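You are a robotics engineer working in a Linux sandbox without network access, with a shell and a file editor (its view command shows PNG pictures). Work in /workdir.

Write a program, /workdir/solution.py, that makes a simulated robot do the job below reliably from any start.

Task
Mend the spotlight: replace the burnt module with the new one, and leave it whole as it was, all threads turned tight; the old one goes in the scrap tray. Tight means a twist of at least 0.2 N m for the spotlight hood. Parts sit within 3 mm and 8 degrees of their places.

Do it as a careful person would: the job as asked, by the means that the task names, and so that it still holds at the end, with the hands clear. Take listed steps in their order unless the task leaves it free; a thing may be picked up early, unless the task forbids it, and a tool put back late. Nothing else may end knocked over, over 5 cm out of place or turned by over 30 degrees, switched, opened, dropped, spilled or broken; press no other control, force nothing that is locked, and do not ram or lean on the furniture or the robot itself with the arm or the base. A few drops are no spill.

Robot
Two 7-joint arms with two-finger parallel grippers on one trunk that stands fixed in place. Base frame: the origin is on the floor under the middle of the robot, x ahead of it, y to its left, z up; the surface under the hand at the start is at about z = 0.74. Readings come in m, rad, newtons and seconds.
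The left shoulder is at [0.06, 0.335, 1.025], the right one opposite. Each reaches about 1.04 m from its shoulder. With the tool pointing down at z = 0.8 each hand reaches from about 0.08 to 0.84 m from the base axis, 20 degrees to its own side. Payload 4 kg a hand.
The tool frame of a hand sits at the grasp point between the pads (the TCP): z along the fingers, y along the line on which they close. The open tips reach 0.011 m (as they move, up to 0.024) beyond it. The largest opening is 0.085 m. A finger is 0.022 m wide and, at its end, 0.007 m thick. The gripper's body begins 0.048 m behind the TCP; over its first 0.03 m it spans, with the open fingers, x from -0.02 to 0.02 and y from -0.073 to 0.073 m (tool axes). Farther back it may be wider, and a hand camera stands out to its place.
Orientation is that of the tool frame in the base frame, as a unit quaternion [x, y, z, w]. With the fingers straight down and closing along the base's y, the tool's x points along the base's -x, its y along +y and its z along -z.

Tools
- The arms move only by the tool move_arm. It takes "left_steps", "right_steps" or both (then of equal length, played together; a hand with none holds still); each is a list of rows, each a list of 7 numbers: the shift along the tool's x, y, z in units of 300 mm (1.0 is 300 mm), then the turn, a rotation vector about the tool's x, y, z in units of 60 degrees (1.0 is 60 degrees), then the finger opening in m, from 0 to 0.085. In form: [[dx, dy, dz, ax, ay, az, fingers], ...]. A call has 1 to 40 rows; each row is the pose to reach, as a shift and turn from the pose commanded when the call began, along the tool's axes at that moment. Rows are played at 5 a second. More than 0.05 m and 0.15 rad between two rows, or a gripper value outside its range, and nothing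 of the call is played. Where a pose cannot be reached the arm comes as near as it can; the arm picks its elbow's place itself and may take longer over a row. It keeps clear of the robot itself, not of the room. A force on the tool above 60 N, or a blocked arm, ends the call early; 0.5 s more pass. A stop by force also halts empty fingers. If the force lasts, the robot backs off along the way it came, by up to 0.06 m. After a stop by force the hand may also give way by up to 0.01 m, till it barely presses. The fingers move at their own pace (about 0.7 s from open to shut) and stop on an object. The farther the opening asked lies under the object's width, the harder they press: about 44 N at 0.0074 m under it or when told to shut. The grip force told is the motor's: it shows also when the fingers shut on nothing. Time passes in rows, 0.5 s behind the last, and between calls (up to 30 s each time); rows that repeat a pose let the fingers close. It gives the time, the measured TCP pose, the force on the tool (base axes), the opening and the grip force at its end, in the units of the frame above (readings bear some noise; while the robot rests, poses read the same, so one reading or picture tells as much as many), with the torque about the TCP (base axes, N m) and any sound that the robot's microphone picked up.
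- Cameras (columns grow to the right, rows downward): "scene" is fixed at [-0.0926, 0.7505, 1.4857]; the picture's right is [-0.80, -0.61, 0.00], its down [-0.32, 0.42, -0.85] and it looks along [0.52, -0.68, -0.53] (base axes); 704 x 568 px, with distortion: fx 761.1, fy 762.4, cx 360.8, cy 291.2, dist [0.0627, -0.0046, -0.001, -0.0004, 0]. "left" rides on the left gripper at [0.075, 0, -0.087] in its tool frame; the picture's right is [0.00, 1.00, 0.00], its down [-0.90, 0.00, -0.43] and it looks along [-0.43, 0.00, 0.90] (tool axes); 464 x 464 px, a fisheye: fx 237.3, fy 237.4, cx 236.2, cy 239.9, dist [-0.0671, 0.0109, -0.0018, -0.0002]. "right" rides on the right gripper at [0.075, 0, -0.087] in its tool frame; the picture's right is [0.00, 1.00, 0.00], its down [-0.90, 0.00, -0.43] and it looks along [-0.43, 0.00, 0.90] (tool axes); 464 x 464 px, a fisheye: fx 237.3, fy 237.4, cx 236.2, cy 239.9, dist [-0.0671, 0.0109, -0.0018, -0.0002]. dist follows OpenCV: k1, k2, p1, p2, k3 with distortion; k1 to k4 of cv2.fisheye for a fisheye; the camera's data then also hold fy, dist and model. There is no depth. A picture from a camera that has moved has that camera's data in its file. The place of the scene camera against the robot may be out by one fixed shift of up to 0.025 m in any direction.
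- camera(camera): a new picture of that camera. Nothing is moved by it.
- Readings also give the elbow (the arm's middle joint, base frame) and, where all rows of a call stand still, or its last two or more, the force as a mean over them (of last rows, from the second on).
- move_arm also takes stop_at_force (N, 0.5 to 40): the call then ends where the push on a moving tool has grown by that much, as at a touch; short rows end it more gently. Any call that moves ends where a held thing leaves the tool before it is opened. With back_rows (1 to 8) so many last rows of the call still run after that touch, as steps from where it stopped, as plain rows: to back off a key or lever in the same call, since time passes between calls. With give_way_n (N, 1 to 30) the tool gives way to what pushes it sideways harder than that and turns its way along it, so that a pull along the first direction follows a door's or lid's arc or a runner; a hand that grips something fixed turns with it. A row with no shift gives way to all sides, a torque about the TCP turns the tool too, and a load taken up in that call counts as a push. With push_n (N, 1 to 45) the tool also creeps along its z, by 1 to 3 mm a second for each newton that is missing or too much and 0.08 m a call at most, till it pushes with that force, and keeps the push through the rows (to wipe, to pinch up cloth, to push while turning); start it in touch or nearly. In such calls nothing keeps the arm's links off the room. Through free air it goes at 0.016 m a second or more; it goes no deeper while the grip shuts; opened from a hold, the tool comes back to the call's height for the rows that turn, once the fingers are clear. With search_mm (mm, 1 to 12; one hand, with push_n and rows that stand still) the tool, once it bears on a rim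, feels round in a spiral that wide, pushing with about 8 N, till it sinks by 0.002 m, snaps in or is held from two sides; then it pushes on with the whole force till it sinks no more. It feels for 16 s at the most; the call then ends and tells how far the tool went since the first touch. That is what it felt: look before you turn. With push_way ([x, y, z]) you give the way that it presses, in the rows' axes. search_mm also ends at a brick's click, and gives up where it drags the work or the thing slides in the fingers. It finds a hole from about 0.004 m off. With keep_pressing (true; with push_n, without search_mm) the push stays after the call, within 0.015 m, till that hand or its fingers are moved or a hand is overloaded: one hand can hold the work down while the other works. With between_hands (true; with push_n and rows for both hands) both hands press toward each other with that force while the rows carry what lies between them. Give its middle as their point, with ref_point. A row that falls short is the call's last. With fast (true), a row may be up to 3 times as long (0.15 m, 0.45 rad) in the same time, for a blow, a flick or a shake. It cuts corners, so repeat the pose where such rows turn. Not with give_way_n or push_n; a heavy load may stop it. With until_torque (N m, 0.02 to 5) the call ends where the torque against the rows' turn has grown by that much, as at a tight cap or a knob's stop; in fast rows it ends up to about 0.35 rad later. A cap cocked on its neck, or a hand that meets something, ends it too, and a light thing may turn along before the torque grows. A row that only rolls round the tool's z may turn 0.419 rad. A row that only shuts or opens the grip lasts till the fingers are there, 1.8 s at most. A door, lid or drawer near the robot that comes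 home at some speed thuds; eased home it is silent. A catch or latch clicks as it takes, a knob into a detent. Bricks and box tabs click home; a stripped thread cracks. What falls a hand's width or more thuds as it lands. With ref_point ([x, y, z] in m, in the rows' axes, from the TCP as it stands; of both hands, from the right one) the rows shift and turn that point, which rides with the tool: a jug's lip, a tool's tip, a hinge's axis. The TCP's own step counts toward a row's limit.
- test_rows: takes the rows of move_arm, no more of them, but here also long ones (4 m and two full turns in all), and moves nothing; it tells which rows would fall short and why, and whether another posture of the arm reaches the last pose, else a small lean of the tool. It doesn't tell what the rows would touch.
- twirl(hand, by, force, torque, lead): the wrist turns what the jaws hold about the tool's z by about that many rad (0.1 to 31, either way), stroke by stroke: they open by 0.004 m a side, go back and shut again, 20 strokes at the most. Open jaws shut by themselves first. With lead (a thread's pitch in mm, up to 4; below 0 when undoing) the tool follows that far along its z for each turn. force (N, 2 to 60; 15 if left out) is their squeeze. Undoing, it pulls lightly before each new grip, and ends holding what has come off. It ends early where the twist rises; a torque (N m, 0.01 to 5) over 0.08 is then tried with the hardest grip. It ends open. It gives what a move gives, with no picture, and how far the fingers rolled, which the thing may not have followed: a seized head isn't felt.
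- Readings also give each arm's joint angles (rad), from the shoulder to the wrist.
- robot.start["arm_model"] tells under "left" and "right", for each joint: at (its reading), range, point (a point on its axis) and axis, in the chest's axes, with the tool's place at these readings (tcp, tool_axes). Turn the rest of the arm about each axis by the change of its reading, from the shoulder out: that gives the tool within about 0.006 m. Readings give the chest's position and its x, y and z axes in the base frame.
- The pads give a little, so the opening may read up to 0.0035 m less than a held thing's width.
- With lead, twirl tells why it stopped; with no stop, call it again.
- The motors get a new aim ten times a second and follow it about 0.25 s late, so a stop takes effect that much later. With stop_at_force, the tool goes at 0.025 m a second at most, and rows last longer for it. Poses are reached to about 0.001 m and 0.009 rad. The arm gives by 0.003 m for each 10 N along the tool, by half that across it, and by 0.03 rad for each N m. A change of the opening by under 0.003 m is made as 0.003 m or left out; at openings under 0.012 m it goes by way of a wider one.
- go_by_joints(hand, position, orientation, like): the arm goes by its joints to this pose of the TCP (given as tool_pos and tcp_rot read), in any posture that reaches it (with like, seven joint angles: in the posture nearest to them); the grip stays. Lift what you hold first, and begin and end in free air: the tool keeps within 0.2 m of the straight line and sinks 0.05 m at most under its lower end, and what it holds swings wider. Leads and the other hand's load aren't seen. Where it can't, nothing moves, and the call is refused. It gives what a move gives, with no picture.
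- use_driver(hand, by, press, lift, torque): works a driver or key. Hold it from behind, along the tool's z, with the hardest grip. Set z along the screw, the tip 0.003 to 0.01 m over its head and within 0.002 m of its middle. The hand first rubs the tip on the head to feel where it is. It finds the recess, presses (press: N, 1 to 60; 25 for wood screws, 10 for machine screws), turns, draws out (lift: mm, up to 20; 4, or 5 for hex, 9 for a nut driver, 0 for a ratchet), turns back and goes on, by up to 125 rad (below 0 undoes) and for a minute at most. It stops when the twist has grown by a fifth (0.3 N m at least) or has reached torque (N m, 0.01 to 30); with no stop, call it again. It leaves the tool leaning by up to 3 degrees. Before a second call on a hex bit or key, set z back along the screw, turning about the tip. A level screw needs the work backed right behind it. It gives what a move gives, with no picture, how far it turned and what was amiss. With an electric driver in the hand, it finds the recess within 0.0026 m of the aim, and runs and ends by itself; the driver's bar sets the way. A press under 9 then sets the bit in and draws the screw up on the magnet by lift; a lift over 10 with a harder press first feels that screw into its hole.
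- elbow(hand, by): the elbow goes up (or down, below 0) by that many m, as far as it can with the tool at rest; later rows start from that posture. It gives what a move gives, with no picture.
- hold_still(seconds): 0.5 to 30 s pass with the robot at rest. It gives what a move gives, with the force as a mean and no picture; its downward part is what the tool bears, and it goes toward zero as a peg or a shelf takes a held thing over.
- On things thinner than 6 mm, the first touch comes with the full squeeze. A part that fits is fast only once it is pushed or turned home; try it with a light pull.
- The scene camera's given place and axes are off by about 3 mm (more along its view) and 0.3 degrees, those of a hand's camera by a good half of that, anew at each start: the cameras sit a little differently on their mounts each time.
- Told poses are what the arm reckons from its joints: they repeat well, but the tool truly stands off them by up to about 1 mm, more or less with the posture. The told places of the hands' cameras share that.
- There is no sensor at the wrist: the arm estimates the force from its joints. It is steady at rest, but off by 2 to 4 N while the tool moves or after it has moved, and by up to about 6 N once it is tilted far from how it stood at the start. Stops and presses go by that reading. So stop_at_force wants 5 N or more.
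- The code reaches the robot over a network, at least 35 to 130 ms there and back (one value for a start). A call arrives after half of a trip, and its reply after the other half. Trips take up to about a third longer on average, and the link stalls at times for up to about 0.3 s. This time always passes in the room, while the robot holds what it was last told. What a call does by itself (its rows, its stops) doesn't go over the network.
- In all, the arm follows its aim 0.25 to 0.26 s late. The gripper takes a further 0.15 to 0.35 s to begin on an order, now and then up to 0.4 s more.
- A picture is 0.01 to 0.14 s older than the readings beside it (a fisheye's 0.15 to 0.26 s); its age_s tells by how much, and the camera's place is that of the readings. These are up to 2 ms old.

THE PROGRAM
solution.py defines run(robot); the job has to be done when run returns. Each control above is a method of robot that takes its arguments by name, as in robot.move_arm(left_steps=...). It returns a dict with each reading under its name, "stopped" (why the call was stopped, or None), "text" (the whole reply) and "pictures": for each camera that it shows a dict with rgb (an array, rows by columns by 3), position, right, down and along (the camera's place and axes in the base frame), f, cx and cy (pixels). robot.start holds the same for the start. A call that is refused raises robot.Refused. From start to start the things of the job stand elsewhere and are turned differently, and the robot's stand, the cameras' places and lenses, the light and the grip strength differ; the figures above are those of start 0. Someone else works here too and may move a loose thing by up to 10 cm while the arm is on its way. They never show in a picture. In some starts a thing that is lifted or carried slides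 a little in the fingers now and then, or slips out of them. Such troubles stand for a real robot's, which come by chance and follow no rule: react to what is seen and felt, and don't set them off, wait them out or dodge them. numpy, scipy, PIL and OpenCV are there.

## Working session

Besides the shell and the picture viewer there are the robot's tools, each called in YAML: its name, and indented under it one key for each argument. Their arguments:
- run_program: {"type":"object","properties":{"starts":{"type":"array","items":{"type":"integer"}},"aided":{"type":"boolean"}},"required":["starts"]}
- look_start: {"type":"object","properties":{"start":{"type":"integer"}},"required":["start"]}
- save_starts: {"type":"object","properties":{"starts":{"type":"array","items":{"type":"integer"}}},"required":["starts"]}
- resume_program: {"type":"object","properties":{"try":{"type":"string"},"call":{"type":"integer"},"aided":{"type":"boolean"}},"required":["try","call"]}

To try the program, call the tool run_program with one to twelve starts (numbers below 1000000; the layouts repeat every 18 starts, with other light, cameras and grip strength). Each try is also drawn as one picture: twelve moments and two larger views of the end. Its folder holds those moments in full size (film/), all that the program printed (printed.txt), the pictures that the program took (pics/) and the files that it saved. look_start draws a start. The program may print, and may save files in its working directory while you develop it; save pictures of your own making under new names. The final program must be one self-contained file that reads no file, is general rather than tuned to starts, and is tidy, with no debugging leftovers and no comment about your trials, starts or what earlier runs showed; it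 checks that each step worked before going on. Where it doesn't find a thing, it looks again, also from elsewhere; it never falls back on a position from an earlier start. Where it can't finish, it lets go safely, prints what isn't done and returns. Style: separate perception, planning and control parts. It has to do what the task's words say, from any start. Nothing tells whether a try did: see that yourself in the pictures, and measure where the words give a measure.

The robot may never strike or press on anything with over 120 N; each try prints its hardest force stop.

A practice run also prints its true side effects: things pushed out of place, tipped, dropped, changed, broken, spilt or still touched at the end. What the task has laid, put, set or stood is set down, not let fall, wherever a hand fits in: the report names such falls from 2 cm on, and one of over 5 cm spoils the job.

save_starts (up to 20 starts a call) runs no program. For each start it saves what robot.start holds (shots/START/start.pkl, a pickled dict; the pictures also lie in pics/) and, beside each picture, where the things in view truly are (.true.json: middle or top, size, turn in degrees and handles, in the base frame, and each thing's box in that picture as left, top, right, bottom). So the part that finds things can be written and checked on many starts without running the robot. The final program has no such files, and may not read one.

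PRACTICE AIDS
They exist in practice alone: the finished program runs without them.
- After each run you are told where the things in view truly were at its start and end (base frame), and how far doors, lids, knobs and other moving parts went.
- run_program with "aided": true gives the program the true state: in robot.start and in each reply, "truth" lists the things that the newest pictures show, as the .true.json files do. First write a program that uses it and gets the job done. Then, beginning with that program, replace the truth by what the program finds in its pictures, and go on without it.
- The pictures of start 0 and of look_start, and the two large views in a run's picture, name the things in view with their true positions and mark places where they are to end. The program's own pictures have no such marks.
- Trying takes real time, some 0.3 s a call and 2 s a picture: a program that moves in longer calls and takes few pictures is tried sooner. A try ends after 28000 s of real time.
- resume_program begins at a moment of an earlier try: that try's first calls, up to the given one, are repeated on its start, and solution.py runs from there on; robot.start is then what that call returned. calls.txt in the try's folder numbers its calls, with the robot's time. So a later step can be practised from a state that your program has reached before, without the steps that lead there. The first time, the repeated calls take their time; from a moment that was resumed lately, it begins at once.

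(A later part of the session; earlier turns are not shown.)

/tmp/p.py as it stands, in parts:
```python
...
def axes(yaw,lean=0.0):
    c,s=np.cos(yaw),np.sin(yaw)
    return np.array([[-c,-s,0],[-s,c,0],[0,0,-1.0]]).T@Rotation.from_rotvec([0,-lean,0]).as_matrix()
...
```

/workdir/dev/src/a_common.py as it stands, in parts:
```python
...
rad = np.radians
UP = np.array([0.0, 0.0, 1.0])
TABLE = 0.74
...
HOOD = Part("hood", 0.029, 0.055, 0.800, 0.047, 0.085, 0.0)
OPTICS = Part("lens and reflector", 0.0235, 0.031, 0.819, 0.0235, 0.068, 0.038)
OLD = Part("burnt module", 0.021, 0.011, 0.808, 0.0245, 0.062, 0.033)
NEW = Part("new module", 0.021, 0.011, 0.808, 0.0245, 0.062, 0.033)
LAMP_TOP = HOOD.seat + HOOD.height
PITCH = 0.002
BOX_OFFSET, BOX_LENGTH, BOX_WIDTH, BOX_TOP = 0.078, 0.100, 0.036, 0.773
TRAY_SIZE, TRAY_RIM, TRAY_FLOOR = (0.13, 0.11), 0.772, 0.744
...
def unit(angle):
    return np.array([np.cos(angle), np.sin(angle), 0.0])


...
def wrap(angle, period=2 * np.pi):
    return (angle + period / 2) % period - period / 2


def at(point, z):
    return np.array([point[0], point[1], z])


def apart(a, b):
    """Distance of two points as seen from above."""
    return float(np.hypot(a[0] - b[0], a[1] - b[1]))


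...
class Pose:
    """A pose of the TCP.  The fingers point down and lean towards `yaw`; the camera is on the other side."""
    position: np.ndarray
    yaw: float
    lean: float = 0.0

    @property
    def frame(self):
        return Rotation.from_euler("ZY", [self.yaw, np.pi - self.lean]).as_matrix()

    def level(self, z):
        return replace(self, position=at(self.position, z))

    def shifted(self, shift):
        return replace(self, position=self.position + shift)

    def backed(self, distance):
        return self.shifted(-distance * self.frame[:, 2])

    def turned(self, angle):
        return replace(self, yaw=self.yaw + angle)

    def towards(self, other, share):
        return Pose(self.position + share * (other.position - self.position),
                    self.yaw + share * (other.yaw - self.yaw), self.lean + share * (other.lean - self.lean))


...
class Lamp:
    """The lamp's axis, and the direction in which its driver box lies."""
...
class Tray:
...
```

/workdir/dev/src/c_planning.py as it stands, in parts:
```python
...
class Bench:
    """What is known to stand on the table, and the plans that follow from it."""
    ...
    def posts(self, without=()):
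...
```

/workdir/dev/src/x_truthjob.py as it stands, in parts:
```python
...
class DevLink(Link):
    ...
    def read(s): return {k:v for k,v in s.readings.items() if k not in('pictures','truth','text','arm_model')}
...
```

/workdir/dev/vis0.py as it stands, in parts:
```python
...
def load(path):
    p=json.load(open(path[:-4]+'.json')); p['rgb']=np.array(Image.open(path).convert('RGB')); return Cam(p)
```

```bash
cd /workdir/dev/src && cat > b_perception.py <<'E'

# ======================================================================================================
# Perception
# ======================================================================================================

TABLE_HUE = np.array([-0.67, -0.29])    # log(red / green) and log(blue / green) of the table top
WORKSPACE = np.array([0.57, 0.0, TABLE]), 0.58    # middle and half width of the square that is searched


def ramp(value, zero, one):
    return np.clip((value - zero) / (one - zero), 0, 1)


def circle(radius, height, angles):
    return np.stack([radius * np.cos(angles), radius * np.sin(angles), np.full(len(angles), height)], axis=-1)


def lattice(*ranges):
    return np.stack(np.meshgrid(*ranges, indexing="ij"), axis=-1).reshape(-1, len(ranges))


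def around(half, step):
    count = round(half / step)
    return np.arange(-count, count + 1) * step


class View:
    """A fisheye picture, its camera, and how well each pixel matches each of the colours on the bench."""

    def __init__(self, picture, correction):
        self.position = np.array(picture["position"]) + correction
        self.axes = np.array([picture["right"], picture["down"], picture["along"]])
        self.focal = np.array([picture["f"], picture["fy"]])
        self.centre = np.array([picture["cx"], picture["cy"]])
        self.distortion = picture["dist"]

        image = cv2.GaussianBlur(picture["rgb"].astype(np.float32), (0, 0), 0.8) + 6
        hue = np.log(image[..., [0, 2]] / image[..., [1]])
        greenish = (hue[..., 0] < -0.3) & (hue[..., 1] < -0.08) & (image[..., 1] > 50)
        level = 145.0
        if greenish.mean() > 0.02:
            hue += np.clip(TABLE_HUE - np.median(hue[greenish], axis=0), -0.1, 0.1).astype(np.float32) / 2
            level = np.median(image[..., 1][greenish])
        red, blue, light = hue[..., 0], hue[..., 1], image.max(axis=2) / np.float32(level)
        self.layers = {
            "table": ramp(red, -0.25, -0.42) * ramp(light, 0.15, 0.28),
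            "plain": ramp(np.abs(red + 0.04), 0.26, 0.14) * ramp(blue, -0.22, -0.12) * ramp(light, 0.22, 0.36),
            "dark": ramp(light, 0.4, 0.25),
            "yellow": ramp(blue, -0.08, -0.25) * ramp(red, -0.15, -0.03) * ramp(red, 0.4, 0.25),
            "brown": ramp(red, 0.04, 0.12) * ramp(red, 0.65, 0.45) * ramp(blue, -0.04, -0.12),
            "red": ramp(red, 0.4, 0.6),
            "lens": ramp(blue - red, 0.07, 0.14) * ramp(blue, -0.04, 0.01) * ramp(light, 0.8, 1.1),
            "light": np.log(image[..., 2] + 20),
            "edges": np.dstack([np.sqrt(image.mean(axis=2)) / 10, red * ramp(light, 0.1, 0.4),
                                blue * ramp(light, 0.1, 0.4) / 2]),
        }

    def project(self, points):
        local = (points - self.position) @ self.axes.T
        radius = np.hypot(local[..., 0], local[..., 1]) + 1e-12
        angle = np.arctan2(radius, local[..., 2])
        bent = angle * np.polyval([*self.distortion[::-1], 1], angle ** 2)
        return local[..., :2] * (bent / radius)[..., None] * self.focal + self.centre

    def sample(self, layer, points):
        """Values of a layer at an array of rows by columns of points.  "not" before its name inverts it."""
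        if layer.startswith("not "):
            return 1 - self.sample(layer[4:], points)
        pixels = self.project(points).astype(np.float32)
        return cv2.remap(self.layers[layer].astype(np.float32), pixels, None, cv2.INTER_LINEAR)

    def contrast(self, outside, inside):
        """How much of an edge there is between pairs of points, from 0 to 1."""
        return np.tanh(np.linalg.norm(self.sample("edges", outside) - self.sample("edges", inside), axis=-1) / 0.3)


class Plan:
    """A square grid on the bench, onto which pictures are laid out as seen from above."""

    def __init__(self, middle, half, step):
        self.step = step
        steps = around(half, step)
        self.points = (lattice(steps, steps, [0.0]) + at(middle, 0.0)).reshape(len(steps), len(steps), 3)

    def layer(self, view, name, z):
        return view.sample(name, self.points + z * UP)

    def ring_mean(self, values, inner, outer):
        steps = around(outer + self.step, self.step)
        distance = np.hypot(steps[:, None], steps[None])
        kernel = ramp(distance, outer + self.step / 2, outer - self.step / 2)
        if inner:
            kernel *= ramp(distance, inner - self.step / 2, inner + self.step / 2)
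        return cv2.filter2D(values, -1, (kernel / kernel.sum()).astype(np.float32))

    def peak(self, values):
        index = np.unravel_index(np.argmax(values), values.shape)
        return self.points[index], float(values[index])


# What a thing looks like from above: rings of (colour, height over its foot, radii, share that is enough).
LOOKS = {
    NEW: [("yellow", 0.014, 0, 0.0055, 0.9), ("plain", 0.011, 0.011, 0.019, 0.9)],
    OLD: [("brown", 0.011, 0.010, 0.019, 0.9), ("not brown", 0.011, 0.024, 0.029, 0.9)],
    OPTICS: [("lens", 0.027, 0, 0.019, 1.0), ("not lens", 0.027, 0.026, 0.031, 0.9)],
    HOOD: [("plain", 0.055, 0.0215, 0.0275, 1.0), ("not plain", 0.055, 0.010, 0.018, 0.7)],
    "lamp": [("plain", LAMP_TOP - TABLE, 0.0215, 0.0275, 1.0), ("lens", 0.108, 0, 0.014, 1.0),
             ("table", 0.0, 0.036, 0.044, 0.35), ("not table", 0.03, 0, 0.025, 0.8)],
}

# The circular edges of a thing: (radius, height over its foot).
RIMS = {
    NEW: [(0.0208, 0.011), (0.0068, 0.014)],
    OLD: [(0.0208, 0.011)],
    OPTICS: [(0.0235, 0.031)],
    HOOD: [(0.029, 0.055), (0.020, 0.055)],
    "neck": [(0.0255, 0.0)],
}


def spot(views, looks, base, middle, half):
    """The place near `middle` that best matches the looks, and how well it does, from 0 to 1."""
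    plan = Plan(middle, half, 0.002 if half > 0.1 else 0.001)
    scores = []
    for view in views:
        score = 1.0
        for colour, height, inner, outer, enough in looks:
            score = score * np.minimum(1, plan.ring_mean(plan.layer(view, colour, base + height), inner, outer) / enough)
        scores.append(score)
    place, score = plan.peak(0.7 * np.max(scores, axis=0) + 0.3 * np.mean(scores, axis=0))
    return at(place, base), score


def rim_strength(view, rims, feet, blur):
    """How much of an edge lies on the rims of a thing, for each of several places of its foot."""
    angles = np.linspace(0, 2 * np.pi, 64, endpoint=False)
    outside, inside = (np.vstack([circle(radius + side * blur, height, angles) for radius, height in rims])
                       for side in (1, -1))
    weights = np.repeat([radius for radius, _ in rims], len(angles))
    return view.contrast(feet[:, None] + outside, feet[:, None] + inside) @ weights / weights.sum()


def fit_rims(view, rims, foot, sideways=0.004, upwards=0.0):
    """Refine the place of a thing's foot by its rims.  Return it and the strength of the rims."""
    towards_camera = view.position - foot - rims[0][1] * UP
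    directions = np.array([[1, 0, 0], [0, 1, 0], towards_camera / towards_camera[2]])
    for step, blur in ((0.0008, 0.001), (0.0003, 0.0007), (0.0001, 0.0006)):
        feet = foot + lattice(around(sideways, step), around(sideways, step), around(upwards, 2 * step)) @ directions
        strength = rim_strength(view, rims, feet, blur)
        foot = feet[np.argmax(strength)]
        sideways, upwards = 1.2 * step, 3 * step * (upwards > 0)
    return foot, float(strength.max())


def dark_pair(views, middle, heights, size):
    """Direction of the line through two dark spots (holes or pins) on either side of `middle`, and their depth."""
    angles = np.arange(360) * rad(1)
    profile = 0.0
    for view in views:
        points = np.array([middle + circle(PIN_OFFSET + shift, height, angles)
                           for height in heights for shift in (-size / 2, 0, size / 2)])
        light = view.sample("light", points).mean(axis=0)
        profile = profile + ndimage.grey_closing(light, size=45, mode="wrap") - light
    folded = ndimage.gaussian_filter1d(np.sqrt(profile.reshape(2, -1) / len(views) + 0.01).sum(axis=0), 3, mode="wrap")
    near = np.argmax(folded) + np.arange(-12, 13)
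    weights = np.maximum(folded[near % 180] - (folded.max() + np.median(folded)) / 2, 0)
    return rad(near @ weights / max(weights.sum(), 1e-9)), float(folded.max() - np.median(folded))


def find_heading(views, axis):
    """The direction from the lamp's axis to its driver box, and how well the box shows, from 0 to 1."""
    def top(headings, across, along):
        local = lattice(across, along) + [BOX_OFFSET, 0]
        turned = (local[:, 0] + 1j * local[:, 1]) * np.exp(1j * headings[:, None])
        return at(axis, BOX_TOP) + np.stack([turned.real, turned.imag, np.zeros(turned.shape)], axis=-1)

    def edges(view, headings):
        along, across = around(0.045, 0.005), around(0.012, 0.004)
        sides = [np.hstack([top(headings, np.array([-1, 1]) * (BOX_WIDTH / 2 + gap), along),
                            top(headings, across, np.array([-1, 1]) * (BOX_LENGTH / 2 + gap))]) for gap in (1e-3, -1e-3)]
        return view.contrast(*sides).mean(axis=1)

    headings = rad(np.arange(-180, 180, 1.0))
    points = top(headings, around(0.015, 0.005), around(0.047, 0.005))
    shows = np.mean([(view.sample("plain", points) - 2 * view.sample("table", points)).mean(axis=1)
                     for view in views], axis=0)
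    headings = headings[np.argmax(shows)] + rad(around(10, 0.25))
    strength = np.mean([edges(view, headings) for view in views], axis=0)
    return float(headings[np.argmax(strength)]), float(shows.max())


def find_tray(views, middle, half):
    """The tray near `middle`, or None.  What a hand hides of it counts neither for nor against a place."""
    plan = Plan(middle, half, 0.003)
    evidence = np.mean([plan.layer(view, "red", TRAY_RIM) - plan.layer(view, "table", TRAY_RIM) for view in views],
                       axis=0)
    offsets = lattice(around(0.1, plan.step), around(0.1, plan.step))
    best = -np.inf, None
    for angle in rad(np.arange(0, 180, 3)):
        beyond = np.max(np.abs(offsets @ np.array([unit(angle), unit(angle + np.pi / 2)])[:, :2].T)
                        - np.array(TRAY_SIZE) / 2, axis=1)
        kernel = ramp(beyond, 0.0015, -0.0015).reshape(int(np.sqrt(len(offsets))), -1)
        place, score = plan.peak(cv2.filter2D(evidence, -1, (kernel / kernel.sum()).astype(np.float32)))
        if score > best[0]:
            best = score, Tray(at(place, TABLE), float(angle))
    return best[1] if best[0] > 0.35 else None


def map_table(views, posts):
    """Points of bare table, and points on the outline of what stands on it besides the known posts."""
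    plan = Plan(*WORKSPACE, 0.005)
    bare = np.any([plan.layer(view, "table", TABLE) > 0.5 for view in views], axis=0)
    taken = np.zeros_like(bare)
    for view in views:
        hidden = np.zeros(bare.shape, np.uint8)
        for x, y, top, radius in posts:
            scale = (view.position[2] - TABLE) / (view.position[2] - top)
            ends = np.array([[x, y], view.position[:2] + scale * ([x, y] - view.position[:2])])
            first, last = np.round((ends - plan.points[0, 0, :2]) / plan.step).astype(int)[:, ::-1].tolist()
            cv2.line(hidden, first, last, 1, int(2 * (scale * radius + 0.014) / plan.step))
        taken |= (plan.layer(view, "plain", TABLE) > 0.5) & (hidden == 0)
    taken = ndimage.binary_closing(ndimage.binary_opening(taken & ~bare, np.ones((3, 3))), np.ones((5, 5)))
    outline = taken & ~ndimage.binary_erosion(taken)
    return plan.points[ndimage.distance_transform_edt(bare) * plan.step > 0.04], plan.points[outline][::2, :2]


def calibrate(views, frames, axis):
    """From views of the hood at several wrist rolls: the lamp's axis, and the camera's true offset in tool axes."""
    seen = np.array([fit_rims(view, RIMS[HOOD], at(axis, HOOD.seat), 0.005, 0.006)[0] for view in views])
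    terms = np.vstack([np.hstack([np.eye(3)[:, :2], -frame]) for frame in frames])
    measured = (seen - HOOD.seat * UP).ravel()
    solution = np.linalg.lstsq(terms, measured, rcond=None)[0]
    return at(solution[:2], TABLE), solution[2:], float(np.abs(terms @ solution - measured).max())

E
sed -i 's/^PITCH = 0.002/PITCH = 0.002\nPIN_OFFSET = 0.0139/' a_common.py
cd /workdir && cat > dev/ev.py <<'E'
import pickle,glob,time,sys,collections
for f in 'a_common b_perception c_planning'.split(): exec(open(f'/workdir/dev/src/{f}.py').read())
np.set_printoptions(suppress=True,precision=2,linewidth=200)
from PIL import Image
def logs(pat='012_*'):
    for r in sorted(glob.glob('/workdir/runs/'+pat)):
        try: L=pickle.load(open(r+'/log.pkl','rb'))
        except FileNotFoundError: continue
        yield r.split('/')[-1],L
def frame(e): return Rotation.from_quat(e['read'][e['cam']+'_tcp_rot']).as_matrix()
def tcp(e): return np.array(e['read'][e['cam']+'_tool_pos'])
def tlamp(T):
    b=T['spotlight body']; d=rad(b['yaw']+90); return Lamp(at(np.array(b['centre'])-0.0335*unit(d),TABLE),d)
Z=np.zeros(3)
E
cat > /tmp/s.py <<'E'
exec(open('dev/ev.py').read())
import json
sets=[(n,[e['pic'] for e in L if e['tag']=='survey'],{**L[0]['known'],**L[1]['known']}) for n,L in logs()]
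lay=json.load(open('dev/layouts.json'))
for i in range(18):
    s=pickle.load(open(f'shots/{i}/start.pkl','rb')); sets.append((f'shot{i}',[s['pictures'][h] for h in('left','right')],lay[i]))
ims=[]
for n,pics,T in sets:
    t0=time.time(); V=[View(p,Z) for p in pics]; tl=tlamp(T)
    a,sa=spot(V,LOOKS['lamp'],TABLE,*WORKSPACE); d,sd=find_heading(V,a)
    m,sm=spot(V,LOOKS[NEW]+[('table',0.011,0.025,0.031,0.6)],TABLE,*WORKSPACE); tr=find_tray(V,*WORKSPACE)
    tt=T.get('scrap tray')
    print(n[-7:],'lamp',1000*(a-tl.axis)[:2],'%.2f'%sa,'d %.1f %.2f'%(np.degrees(wrap(d-tl.heading)),sd),'mod',1000*(m[:2]-T['module']['centre'][:2]),'%.2f'%sm,'tray',tr and tt and (1000*(tr.centre[:2]-tt['centre'][:2]),round(np.degrees(wrap(tr.angle-rad(tt['yaw']),np.pi)))),'%.1fs'%(time.time()-t0))
    if len(ims)<8:
        B=Bench(Lamp(a,d),tr,{NEW:m},None); bare,border=map_table(V,B.posts())
        plan=Plan(*WORKSPACE,0.003); im=cv2.remap(pics[0]['rgb'],V[0].project(plan.points+TABLE*UP).astype(np.float32),None,1)//2+cv2.remap(pics[1]['rgb'],V[1].project(plan.points+TABLE*UP).astype(np.float32),None,1)//2
        for P,c in((bare,(255,255,0)),(border,(255,0,255))):
            ij=np.round((P[:,:2]-plan.points[0,0,:2])/0.003).astype(int).clip(0,len(im)-1); im[ij[:,0],ij[:,1]]=c
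        ims.append(im[::-1,::-1])
Image.fromarray(np.vstack([np.hstack(ims[:4]),np.hstack(ims[4:])])).save('/tmp/a.png')
E
python3 /tmp/s.py
```

```text
_start0 lamp [-0.65 -2.14] 0.98 d 0.8 0.99 mod [-2. -1.] 0.85 tray (array([-4., -5.]), 1) 1.0s
start11 lamp [2.27 2.01] 0.97 d 1.0 0.84 mod [-0.  0.] 0.99 tray (array([-4., -3.]), 0) 1.0s
start13 lamp [-1.23  0.03] 0.99 d -0.3 0.98 mod [-2.  1.] 1.00 tray (array([-2., -1.]), 2) 1.0s
start17 lamp [1.64 0.46] 0.97 d -1.0 0.96 mod [-1. -1.] 1.00 tray (array([-3., -5.]), 0) 1.0s
_start3 lamp [ 0.08 -0.97] 0.90 d 0.8 1.00 mod [-2.  0.] 1.00 tray (array([-1., -4.]), -1) 1.0s
_start6 lamp [-2.33 -1.91] 0.96 d -0.5 0.87 mod [-5. -1.] 1.00 tray (array([-7., -5.]), -1) 1.0s
_start7 lamp [-0.9   0.31] 1.00 d -0.5 0.95 mod [-2.  1.] 1.00 tray (array([-4., -3.]), 0) 1.1s
_start8 lamp [-1.09 -0.67] 0.98 d -1.0 0.99 mod [-4. -1.] 1.00 tray (array([-7., -3.]), 1) 1.1s
shot0 lamp [-0.65 -2.14] 0.96 d 1.0 0.99 mod [-2. -3.] 0.97 tray (array([-4., -5.]), 1) 1.1s
shot1 lamp [ 1.08 -1.97] 0.85 d 1.0 0.99 mod [-1. -5.] 1.00 tray (array([-3., -6.]), 1) 1.1s
shot2 lamp [ 0.1  -0.73] 0.64 d -0.8 0.78 mod [-2. -6.] 1.00 tray None 1.1s
shot3 lamp [ 0.08 -0.97] 0.95 d 1.0 0.84 mod [-0. -2.] 1.00 tray (array([-4., -7.]), -1) 1.2s
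shot4 lamp [ 3.77 -0.03] 0.91 d -0.3 0.95 mod [-2. -0.] 1.00 tray (array([-8.,  0.]), 0) 1.1s
shot5 lamp [-0.5  0.1] 0.94 d -0.8 0.99 mod [-1.  2.] 0.99 tray (array([-5., -6.]), -1) 1.0s
shot6 lamp [-4.33 -1.91] 0.79 d 0.8 0.90 mod [-5. -3.] 1.00 tray (array([-7., -5.]), -1) 1.0s
shot7 lamp [1.1  0.31] 0.98 d -0.5 0.95 mod [-2.  1.] 0.99 tray (array([-4., -3.]), 0) 1.0s
shot8 lamp [-1.09 -0.67] 0.98 d -0.2 0.99 mod [-6. -3.] 0.85 tray (array([-7., -3.]), 1) 1.1s
shot9 lamp [-367.12  121.61] 0.03 d 127.0 0.24 mod [-1. -1.] 0.91 tray (array([-5., -7.]), 1) 1.1s
shot10 lamp [-0.55 -6.75] 0.36 d 2.0 0.35 mod [-1. -2.] 1.00 tray (array([-4., -5.]), 0) 1.1s
shot11 lamp [0.27 2.01] 0.80 d -5.3 0.31 mod [-2. -2.] 0.90 tray (array([-7.,  0.]), 0) 1.1s
shot12 lamp [-1.42 -2.73] 0.82 d -4.0 0.80 mod [-3. -1.] 0.98 tray None 1.1s
shot13 lamp [-1.23  0.03] 0.99 d -0.8 0.98 mod [-4. -1.] 0.99 tray (array([-2., -1.]), -1) 1.1s
shot14 lamp [-0.91 -1.84] 0.99 d -0.8 0.97 mod [-3. -5.] 0.85 tray (array([-6., -3.]), -2) 1.1s
shot15 lamp [3.9  3.42] 0.85 d 12.7 0.46 mod [-2. -1.] 0.95 tray (array([-4., -5.]), 0) 1.0s
shot16 lamp [ 0.11 -6.31] 0.95 d 1.2 0.96 mod [-1. -4.] 1.00 tray (array([-4., -6.]), -1) 1.1s
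shot17 lamp [-4.36 -5.54] 0.14 d -3.0 0.58 mod [-1. -1.] 0.97 tray (array([-6., -5.]), 0) 1.2s
```

View /tmp/a.png

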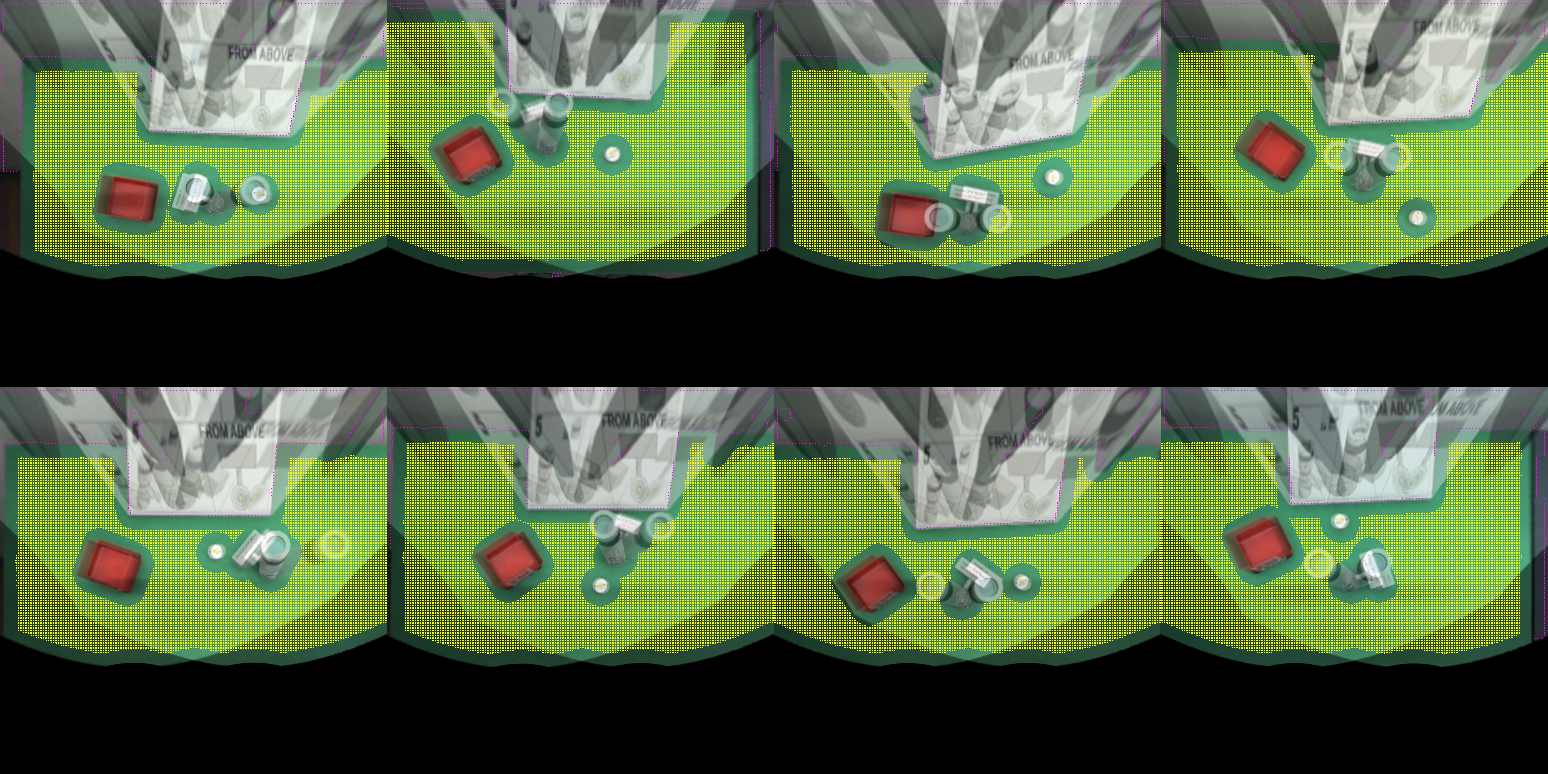

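```bash
cd /workdir && cat > /tmp/s.py <<'E'
exec(open('dev/ev.py').read())
NAME={HOOD:'spotlight hood',OPTICS:'reflector',OLD:'burnt module',NEW:'module'}
R=collections.defaultdict(list); rng=np.random.default_rng(0)
def foot(e,p):
    t=e['known'][NAME[p]]; return at(t['centre'],t['foot_top_z'][0])
for n,L in logs():
    cal=[e for e in L if e['tag']=='calib']
    if not cal: continue
    tl=tlamp(cal[-1]['known']); w=cal[0]['cam']; t0=time.time()
    V=[View(e['pic'],Z) for e in cal]
    axis,off,res=calibrate(V,[frame(e) for e in cal],tl.axis+rng.normal(0,0.0015,3))
    V=[View(e['pic'],frame(e)@off) for e in cal]
    print(n,'axis',1000*(axis-foot(cal[-1],HOOD))[:2],'off',1000*off,'res %.2f'%(res*1000),'d %.1f'%np.degrees(wrap(find_heading(V,axis)[0]-tl.heading)),'%.1fs'%(time.time()-t0))
    for e in L:
        if e['cam']!=w: continue
        tag=e['tag']; k=tag.split('_')[0].rstrip('2'); part={'hood':HOOD,'optics':OPTICS,'old':OLD,'new':NEW,'fetch':NEW}.get(k); F=frame(e)
        if not part or '_' not in tag or NAME[part] not in e['known'] or e['known'][NAME[part]]['tilt']>3: continue
        v=View(e['pic'],F@off); tf=foot(e,part); kind=tag.split('_')[1]
        if kind in('look','put','done','at'):
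            base=TABLE if tf[2]<0.76 else part.seat
            if part is HOOD and base>TABLE: continue
            p,s=spot([v],LOOKS[part],base,tf+rng.normal(0,0.01,3),0.06); q,st=fit_rims(v,RIMS[part],p)
            R[part.name,'at' if kind=='at' else 'look','table' if base==TABLE else 'lamp'].append([*(1000*F.T@(q-at(tf,base)))[:2],1000*apart(p,q),s,st])
        elif kind in('up','near','low','over'):
            q,st=fit_rims(v,RIMS[part],tf+rng.normal(0,0.001,3),0.004,0.005)
            R[part.name,'hand',''].append([*(1000*F.T@(q-tf)),st])
        else: continue
        if part is NEW:
            a,dep=dark_pair([v],q,[0.011],0.002); R['holes',kind].append([np.degrees(wrap(a-rad(e['known']['module']['yaw']),np.pi)),dep])
        if tag=='new_over':
            q,st=fit_rims(v,RIMS['neck'],at(axis,0.808),0.003); a,dep=dark_pair([v],q,[0.002,0.0035,0.005],0.0015)
            R['neck',].append([*(1000*F.T@(q-at(axis,0.808)))[:2],st,np.degrees(wrap(a-tlamp(e['known']).heading+np.pi/2,np.pi)),dep])
for k,v in sorted(R.items()):
    v=np.array(v); print(k,len(v),'mean',v.mean(0),'sd',v.std(0),'min',v.min(0),'max',v.max(0))
E
python3 /tmp/s.py
```

```text
012_start0 axis [-0.5  -0.52] off [ 0.36 -0.4  -0.87] res 0.22 d -0.2 0.3s
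012_start13 axis [ 0.49 -0.62] off [-3.1   0.32  0.2 ] res 2.20 d 0.3 0.3s
012_start17 axis [0.57 1.11] off [-1.18  0.96  0.6 ] res 0.22 d 0.5 0.3s
012_start3 axis [ 0.31 -0.46] off [-2.1  0.3  0.4] res 0.22 d 0.0 0.3s
012_start6 axis [-0.88  0.17] off [-2.15  1.85  1.66] res 0.46 d 0.0 0.3s
012_start7 axis [-0.46  0.1 ] off [-3.22  0.94  1.13] res 0.34 d -0.5 0.3s
012_start8 axis [0.23 0.44] off [-1.09  0.99  0.66] res 0.46 d 0.2 0.3s
('burnt module', 'at', 'lamp') 7 mean [1.36 0.26 3.83 1.   0.65] sd [0.8  0.4  0.86 0.   0.04] min [ 0.3  -0.66  2.52  1.    0.59] max [2.86 0.64 4.95 1.   0.71]
('burnt module', 'at', 'table') 3 mean [0.19 0.4  2.88 1.   0.7 ] sd [0.3  0.52 0.74 0.   0.01] min [-0.1  -0.33  1.84  1.    0.69] max [0.6  0.81 3.47 1.   0.71]
('burnt module', 'hand', '') 17 mean [ 5.64  0.49 -4.27  0.63] sd [3.15 0.55 3.36 0.05] min [-1.39 -0.35 -8.4   0.56] max [9.17 1.81 3.11 0.69]
('burnt module', 'look', 'lamp') 7 mean [2.13 0.39 2.92 1.   0.7 ] sd [0.87 0.61 0.31 0.   0.02] min [ 0.88 -0.55  2.47  1.    0.68] max [3.42 1.54 3.45 1.   0.74]
('burnt module', 'look', 'table') 10 mean [0.81 0.28 3.08 1.   0.71] sd [0.73 0.44 0.76 0.   0.05] min [ 0.07 -0.39  1.53  1.    0.63] max [2.77 1.02 4.1  1.   0.77]
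('holes', 'at') 12 mean [-0.44  1.6 ] sd [0.86 0.18] min [-1.77  1.35] max [0.95 1.93]
('holes', 'done') 7 mean [-0.06  1.73] sd [0.66 0.11] min [-1.09  1.57] max [1.12 1.88]
('holes', 'look') 16 mean [-0.04  1.65] sd [1.08 0.18] min [-1.63  1.36] max [2.52 2.04]
('holes', 'low') 5 mean [-0.61  1.45] sd [1.12 0.07] min [-2.65  1.34] max [0.72 1.56]
('holes', 'near') 8 mean [-0.24  1.49] sd [0.8  0.16] min [-1.36  1.26] max [0.68 1.72]
('holes', 'over') 7 mean [-0.26  1.47] sd [0.54 0.21] min [-0.91  1.18] max [0.57 1.81]
('holes', 'put') 5 mean [-0.35  1.78] sd [0.41 0.11] min [-0.7   1.61] max [0.4  1.95]
('holes', 'up') 12 mean [-0.63  1.43] sd [1.29 0.19] min [-2.79  1.22] max [1.79 1.89]
('hood', 'at', 'table') 6 mean [-0.4   0.22  0.75  1.    0.66] sd [0.66 0.55 0.42 0.   0.06] min [-1.01 -0.45  0.2   1.    0.56] max [0.97 1.19 1.52 1.   0.75]
('hood', 'hand', '') 35 mean [-1.01  0.12  1.02  0.61] sd [0.65 0.39 0.71 0.03] min [-2.17 -0.61 -1.25  0.54] max [0.4  1.09 2.38 0.68]
('hood', 'look', 'table') 13 mean [-0.33  0.27  0.81  0.99  0.71] sd [0.62 0.6  0.42 0.03 0.04] min [-1.34 -0.48  0.28  0.89  0.65] max [0.69 1.46 1.8  1.   0.77]
('lens and reflector', 'at', 'lamp') 7 mean [0.32 0.23 1.7  1.   0.68] sd [0.62 0.66 0.6  0.   0.04] min [-0.52 -0.53  1.03  1.    0.58] max [1.4  1.47 3.06 1.   0.72]
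('lens and reflector', 'at', 'table') 6 mean [ 0.34 -0.07  4.18  0.97  0.82] sd [0.19 0.39 1.37 0.04 0.03] min [ 0.02 -0.39  1.61  0.9   0.75] max [0.62 0.76 5.78 1.   0.84]
('lens and reflector', 'hand', '') 32 mean [-0.06  0.19  0.51  0.78] sd [0.66 0.41 0.57 0.05] min [-1.32 -0.7  -0.8   0.59] max [1.69 1.14 1.49 0.83]
('lens and reflector', 'look', 'lamp') 13 mean [-0.34  0.13  2.11  1.    0.75] sd [0.54 0.52 1.33 0.   0.02] min [-0.98 -0.8   0.92  0.99  0.71] max [0.77 0.99 5.01 1.   0.78]
('lens and reflector', 'look', 'table') 13 mean [-0.06 -0.06  2.17  0.98  0.8 ] sd [0.63 0.46 0.94 0.05 0.02] min [-1.12 -0.69  0.89  0.8   0.76] max [0.96 0.98 3.99 1.   0.84]
('neck',) 7 mean [-1.11 -0.28  0.39 -0.41  0.81] sd [0.95 1.2  0.02 1.62 0.23] min [-2.67 -1.61  0.35 -2.99  0.56] max [0.08 2.01 0.42 2.06 1.17]
('new module', 'at', 'table') 12 mean [0.29 0.25 2.54 1.   0.73] sd [0.71 0.52 0.18 0.   0.04] min [-0.71 -0.58  2.26  1.    0.67] max [2.21 0.98 2.83 1.   0.79]
('new module', 'hand', '') 32 mean [-0.93  0.33  1.23  0.58] sd [1.04 0.48 1.02 0.04] min [-3.12 -0.65 -0.97  0.44] max [0.84 1.14 3.41 0.67]
('new module', 'look', 'lamp') 7 mean [-0.3   0.09  2.73  1.    0.6 ] sd [0.57 0.56 0.25 0.   0.04] min [-1.22 -1.05  2.27  1.    0.54] max [0.38 0.75 3.   1.   0.66]
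('new module', 'look', 'table') 21 mean [ 0.35 -1.99  2.73  1.    0.73] sd [5.6  6.73 0.3  0.   0.04] min [-18.06 -25.22   2.06   1.     0.62] max [15.37  1.19  3.32  1.    0.79]
```

```bash
cd /workdir && cat > /tmp/s.py <<'E'
exec(open('dev/ev.py').read())
rows=collections.defaultdict(list)
def ortho(e,v,c,F,half=0.036,res=0.00018):
    g=around(half,res); P=c+g[:,None,None]*at(-F[:,0],0)+g[None,:,None]*at(F[:,1],0)
    return cv2.remap(e['pic']['rgb'],v.project(P).astype(np.float32),None,cv2.INTER_CUBIC).astype(float)
for n,L in logs():
    cal=[e for e in L if e['tag']=='calib']
    if not cal: continue
    tl=tlamp(cal[-1]['known']); w=cal[0]['cam']; V=[View(e['pic'],Z) for e in cal]
    axis,off,res=calibrate(V,[frame(e) for e in cal],tl.axis)
    if '13' in n[4:]:
        for e,v in zip(cal,V): print(1000*(fit_rims(v,RIMS[HOOD],at(tl.axis,0.8),0.005,0.006)[0]-at(tl.axis,0.8)),e['pic']['age_s'])
        continue
    for e in L:
        if e['cam']!=w: continue
        F=frame(e); v=View(e['pic'],F@off)
        if e['tag']=='new_over': rows[0].append(ortho(e,v,at(axis,0.808),F))
        if e['tag']=='calib': rows[1].append(ortho(e,v,at(axis,0.855),F))
        if e['tag']=='old_look': rows[2].append(ortho(e,v,at(axis,0.819),F))
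        if e['tag']=='optics_look': rows[3].append(ortho(e,v,at(axis,0.850),F))
        if e['tag']=='new_done': rows[4].append(ortho(e,v,at(axis,0.819),F))
        if e['tag']=='new_near': rows[5].append(ortho(e,v,fit_rims(v,RIMS[NEW],tcp(e)-0.0245*UP)[0]+0.011*UP,F))
ims=[]
for k,rs in zip(range(6),([.0255,.0139],[.029,.020],[.0208],[.0235],[.0208,.0139],[.0208,.0139])):
    im=np.median(rows[k],0).clip(0,255).astype(np.uint8); c=len(im)//2
    for r in rs:
        for a in np.arange(0,6.28,0.15): im[int(round(c+r/0.00018*np.sin(a))),int(round(c+r/0.00018*np.cos(a)))]=(255,0,0)
    ims.append(im)
Image.fromarray(np.vstack([np.hstack(ims[:3]),np.hstack(ims[3:])])).save('/tmp/a.png')
E
python3 /tmp/s.py
```

```text
[-0.43  1.9  -0.2 ] 0.239
[-2.21 -0.88 -2.  ] 0.241
[ 2.95 -4.21  2.4 ] 0.227
```

View /tmp/a.png

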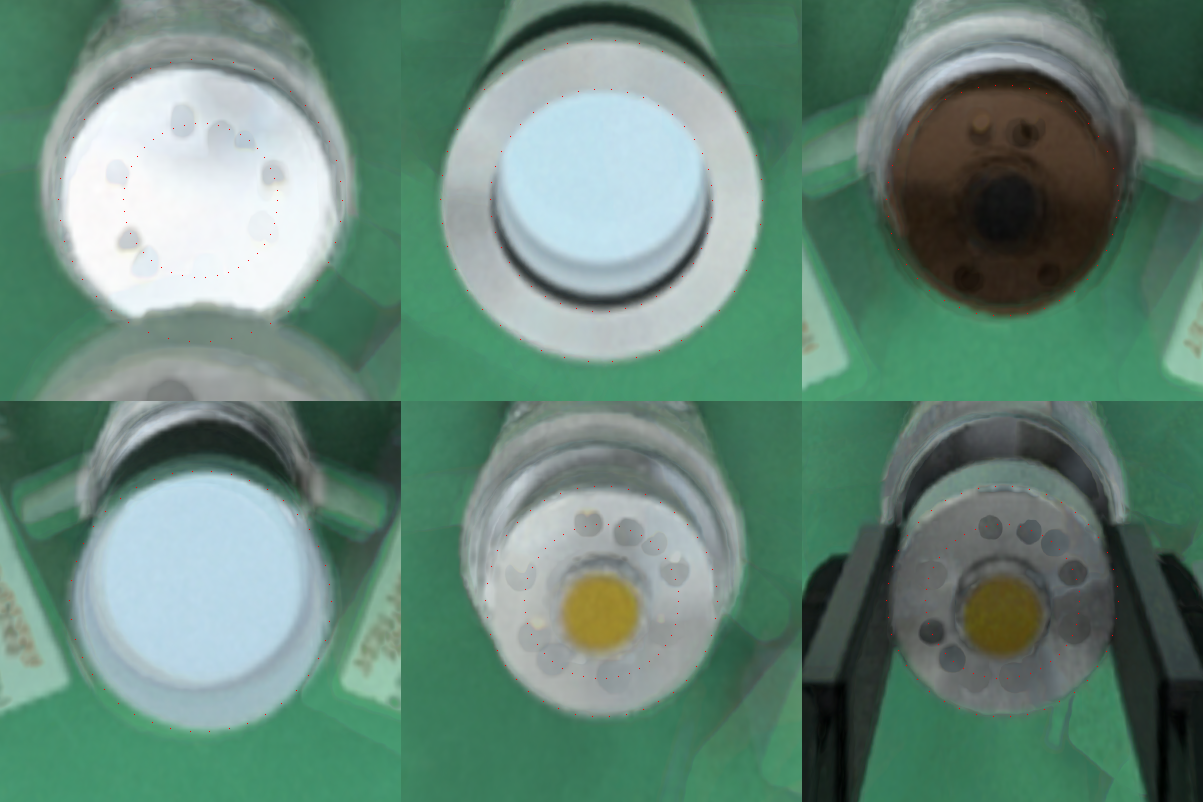

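```bash
cd /workdir; ls; ls dev dev/src runs; cat dev/src/a_common.py
```

```text
dev
pics
runs
shots
solution.py
start0
dev:
__pycache__
aided.py
ev.py
layouts.json
lib0.py
mont.py
showlog.py
src
vis0.py

dev/src:
a_common.py
b_perception.py
c_planning.py
d_control.py
x_truthjob.py

runs:
002_start1
003_start1
004_start1
005_start1
006_start1
007_start1
008_start1
009_start1
010_start1
011_start1
011_start11
012_start0
012_start11
012_start13
012_start17
012_start3
012_start6
012_start7
012_start8
"""Replace the burnt module of a spotlight.

One hand holds the lamp by its driver box.  The other unscrews the hood, lifts out the optics (lens and
reflector) and the burnt module, sets the new module on its pins and closes the lamp again.  The burnt
module goes in the scrap tray.  Everything is found with the two hand cameras.
"""
from dataclasses import dataclass, replace

import cv2
import numpy as np
from scipy import ndimage
from scipy.optimize import least_squares
from scipy.spatial.transform import Rotation

# ======================================================================================================
# Geometry (metres, radians, base frame)
# ======================================================================================================

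rad = np.radians
UP = np.array([0.0, 0.0, 1.0])
TABLE = 0.74


@dataclass(frozen=True)
class Part:
    """A round part of the lamp and the way in which it is taken."""
    name: str
    radius: float
    height: float
    seat: float      # height of its foot when it sits in the lamp
    grip: float      # height of the TCP over its foot when it is held
    opening: float   # finger opening to go round it
    squeeze: float   # finger opening asked to hold it


HOOD = Part("hood", 0.029, 0.055, 0.800, 0.047, 0.085, 0.0)
OPTICS = Part("lens and reflector", 0.0235, 0.031, 0.819, 0.0235, 0.068, 0.038)
OLD = Part("burnt module", 0.021, 0.011, 0.808, 0.0245, 0.062, 0.033)
NEW = Part("new module", 0.021, 0.011, 0.808, 0.0245, 0.062, 0.033)

LAMP_TOP = HOOD.seat + HOOD.height
PITCH = 0.002
PIN_OFFSET = 0.0139
BOX_OFFSET, BOX_LENGTH, BOX_WIDTH, BOX_TOP = 0.078, 0.100, 0.036, 0.773
TRAY_SIZE, TRAY_RIM, TRAY_FLOOR = (0.13, 0.11), 0.772, 0.744


class Trouble(Exception):
    """A step did not work."""


def unit(angle):
    return np.array([np.cos(angle), np.sin(angle), 0.0])


def bearing(vector):
    return float(np.arctan2(vector[1], vector[0]))


def wrap(angle, period=2 * np.pi):
    return (angle + period / 2) % period - period / 2


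def at(point, z):
    return np.array([point[0], point[1], z])


def apart(a, b):
    """Distance of two points as seen from above."""
    return float(np.hypot(a[0] - b[0], a[1] - b[1]))


@dataclass(frozen=True)
class Pose:
    """A pose of the TCP.  The fingers point down and lean towards `yaw`; the camera is on the other side."""
    position: np.ndarray
    yaw: float
    lean: float = 0.0

    @property
    def frame(self):
        return Rotation.from_euler("ZY", [self.yaw, np.pi - self.lean]).as_matrix()

    def level(self, z):
        return replace(self, position=at(self.position, z))

    def shifted(self, shift):
        return replace(self, position=self.position + shift)

    def backed(self, distance):
        return self.shifted(-distance * self.frame[:, 2])

    def turned(self, angle):
        return replace(self, yaw=self.yaw + angle)

    def towards(self, other, share):
        return Pose(self.position + share * (other.position - self.position),
                    self.yaw + share * (other.yaw - self.yaw), self.lean + share * (other.lean - self.lean))


@dataclass(frozen=True)
class Lamp:
    """The lamp's axis, and the direction in which its driver box lies."""
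    axis: np.ndarray
    heading: float

    @property
    def box(self):
        return at(self.axis + BOX_OFFSET * unit(self.heading), BOX_TOP)


@dataclass(frozen=True)
class Tray:
    centre: np.ndarray
    angle: float
```

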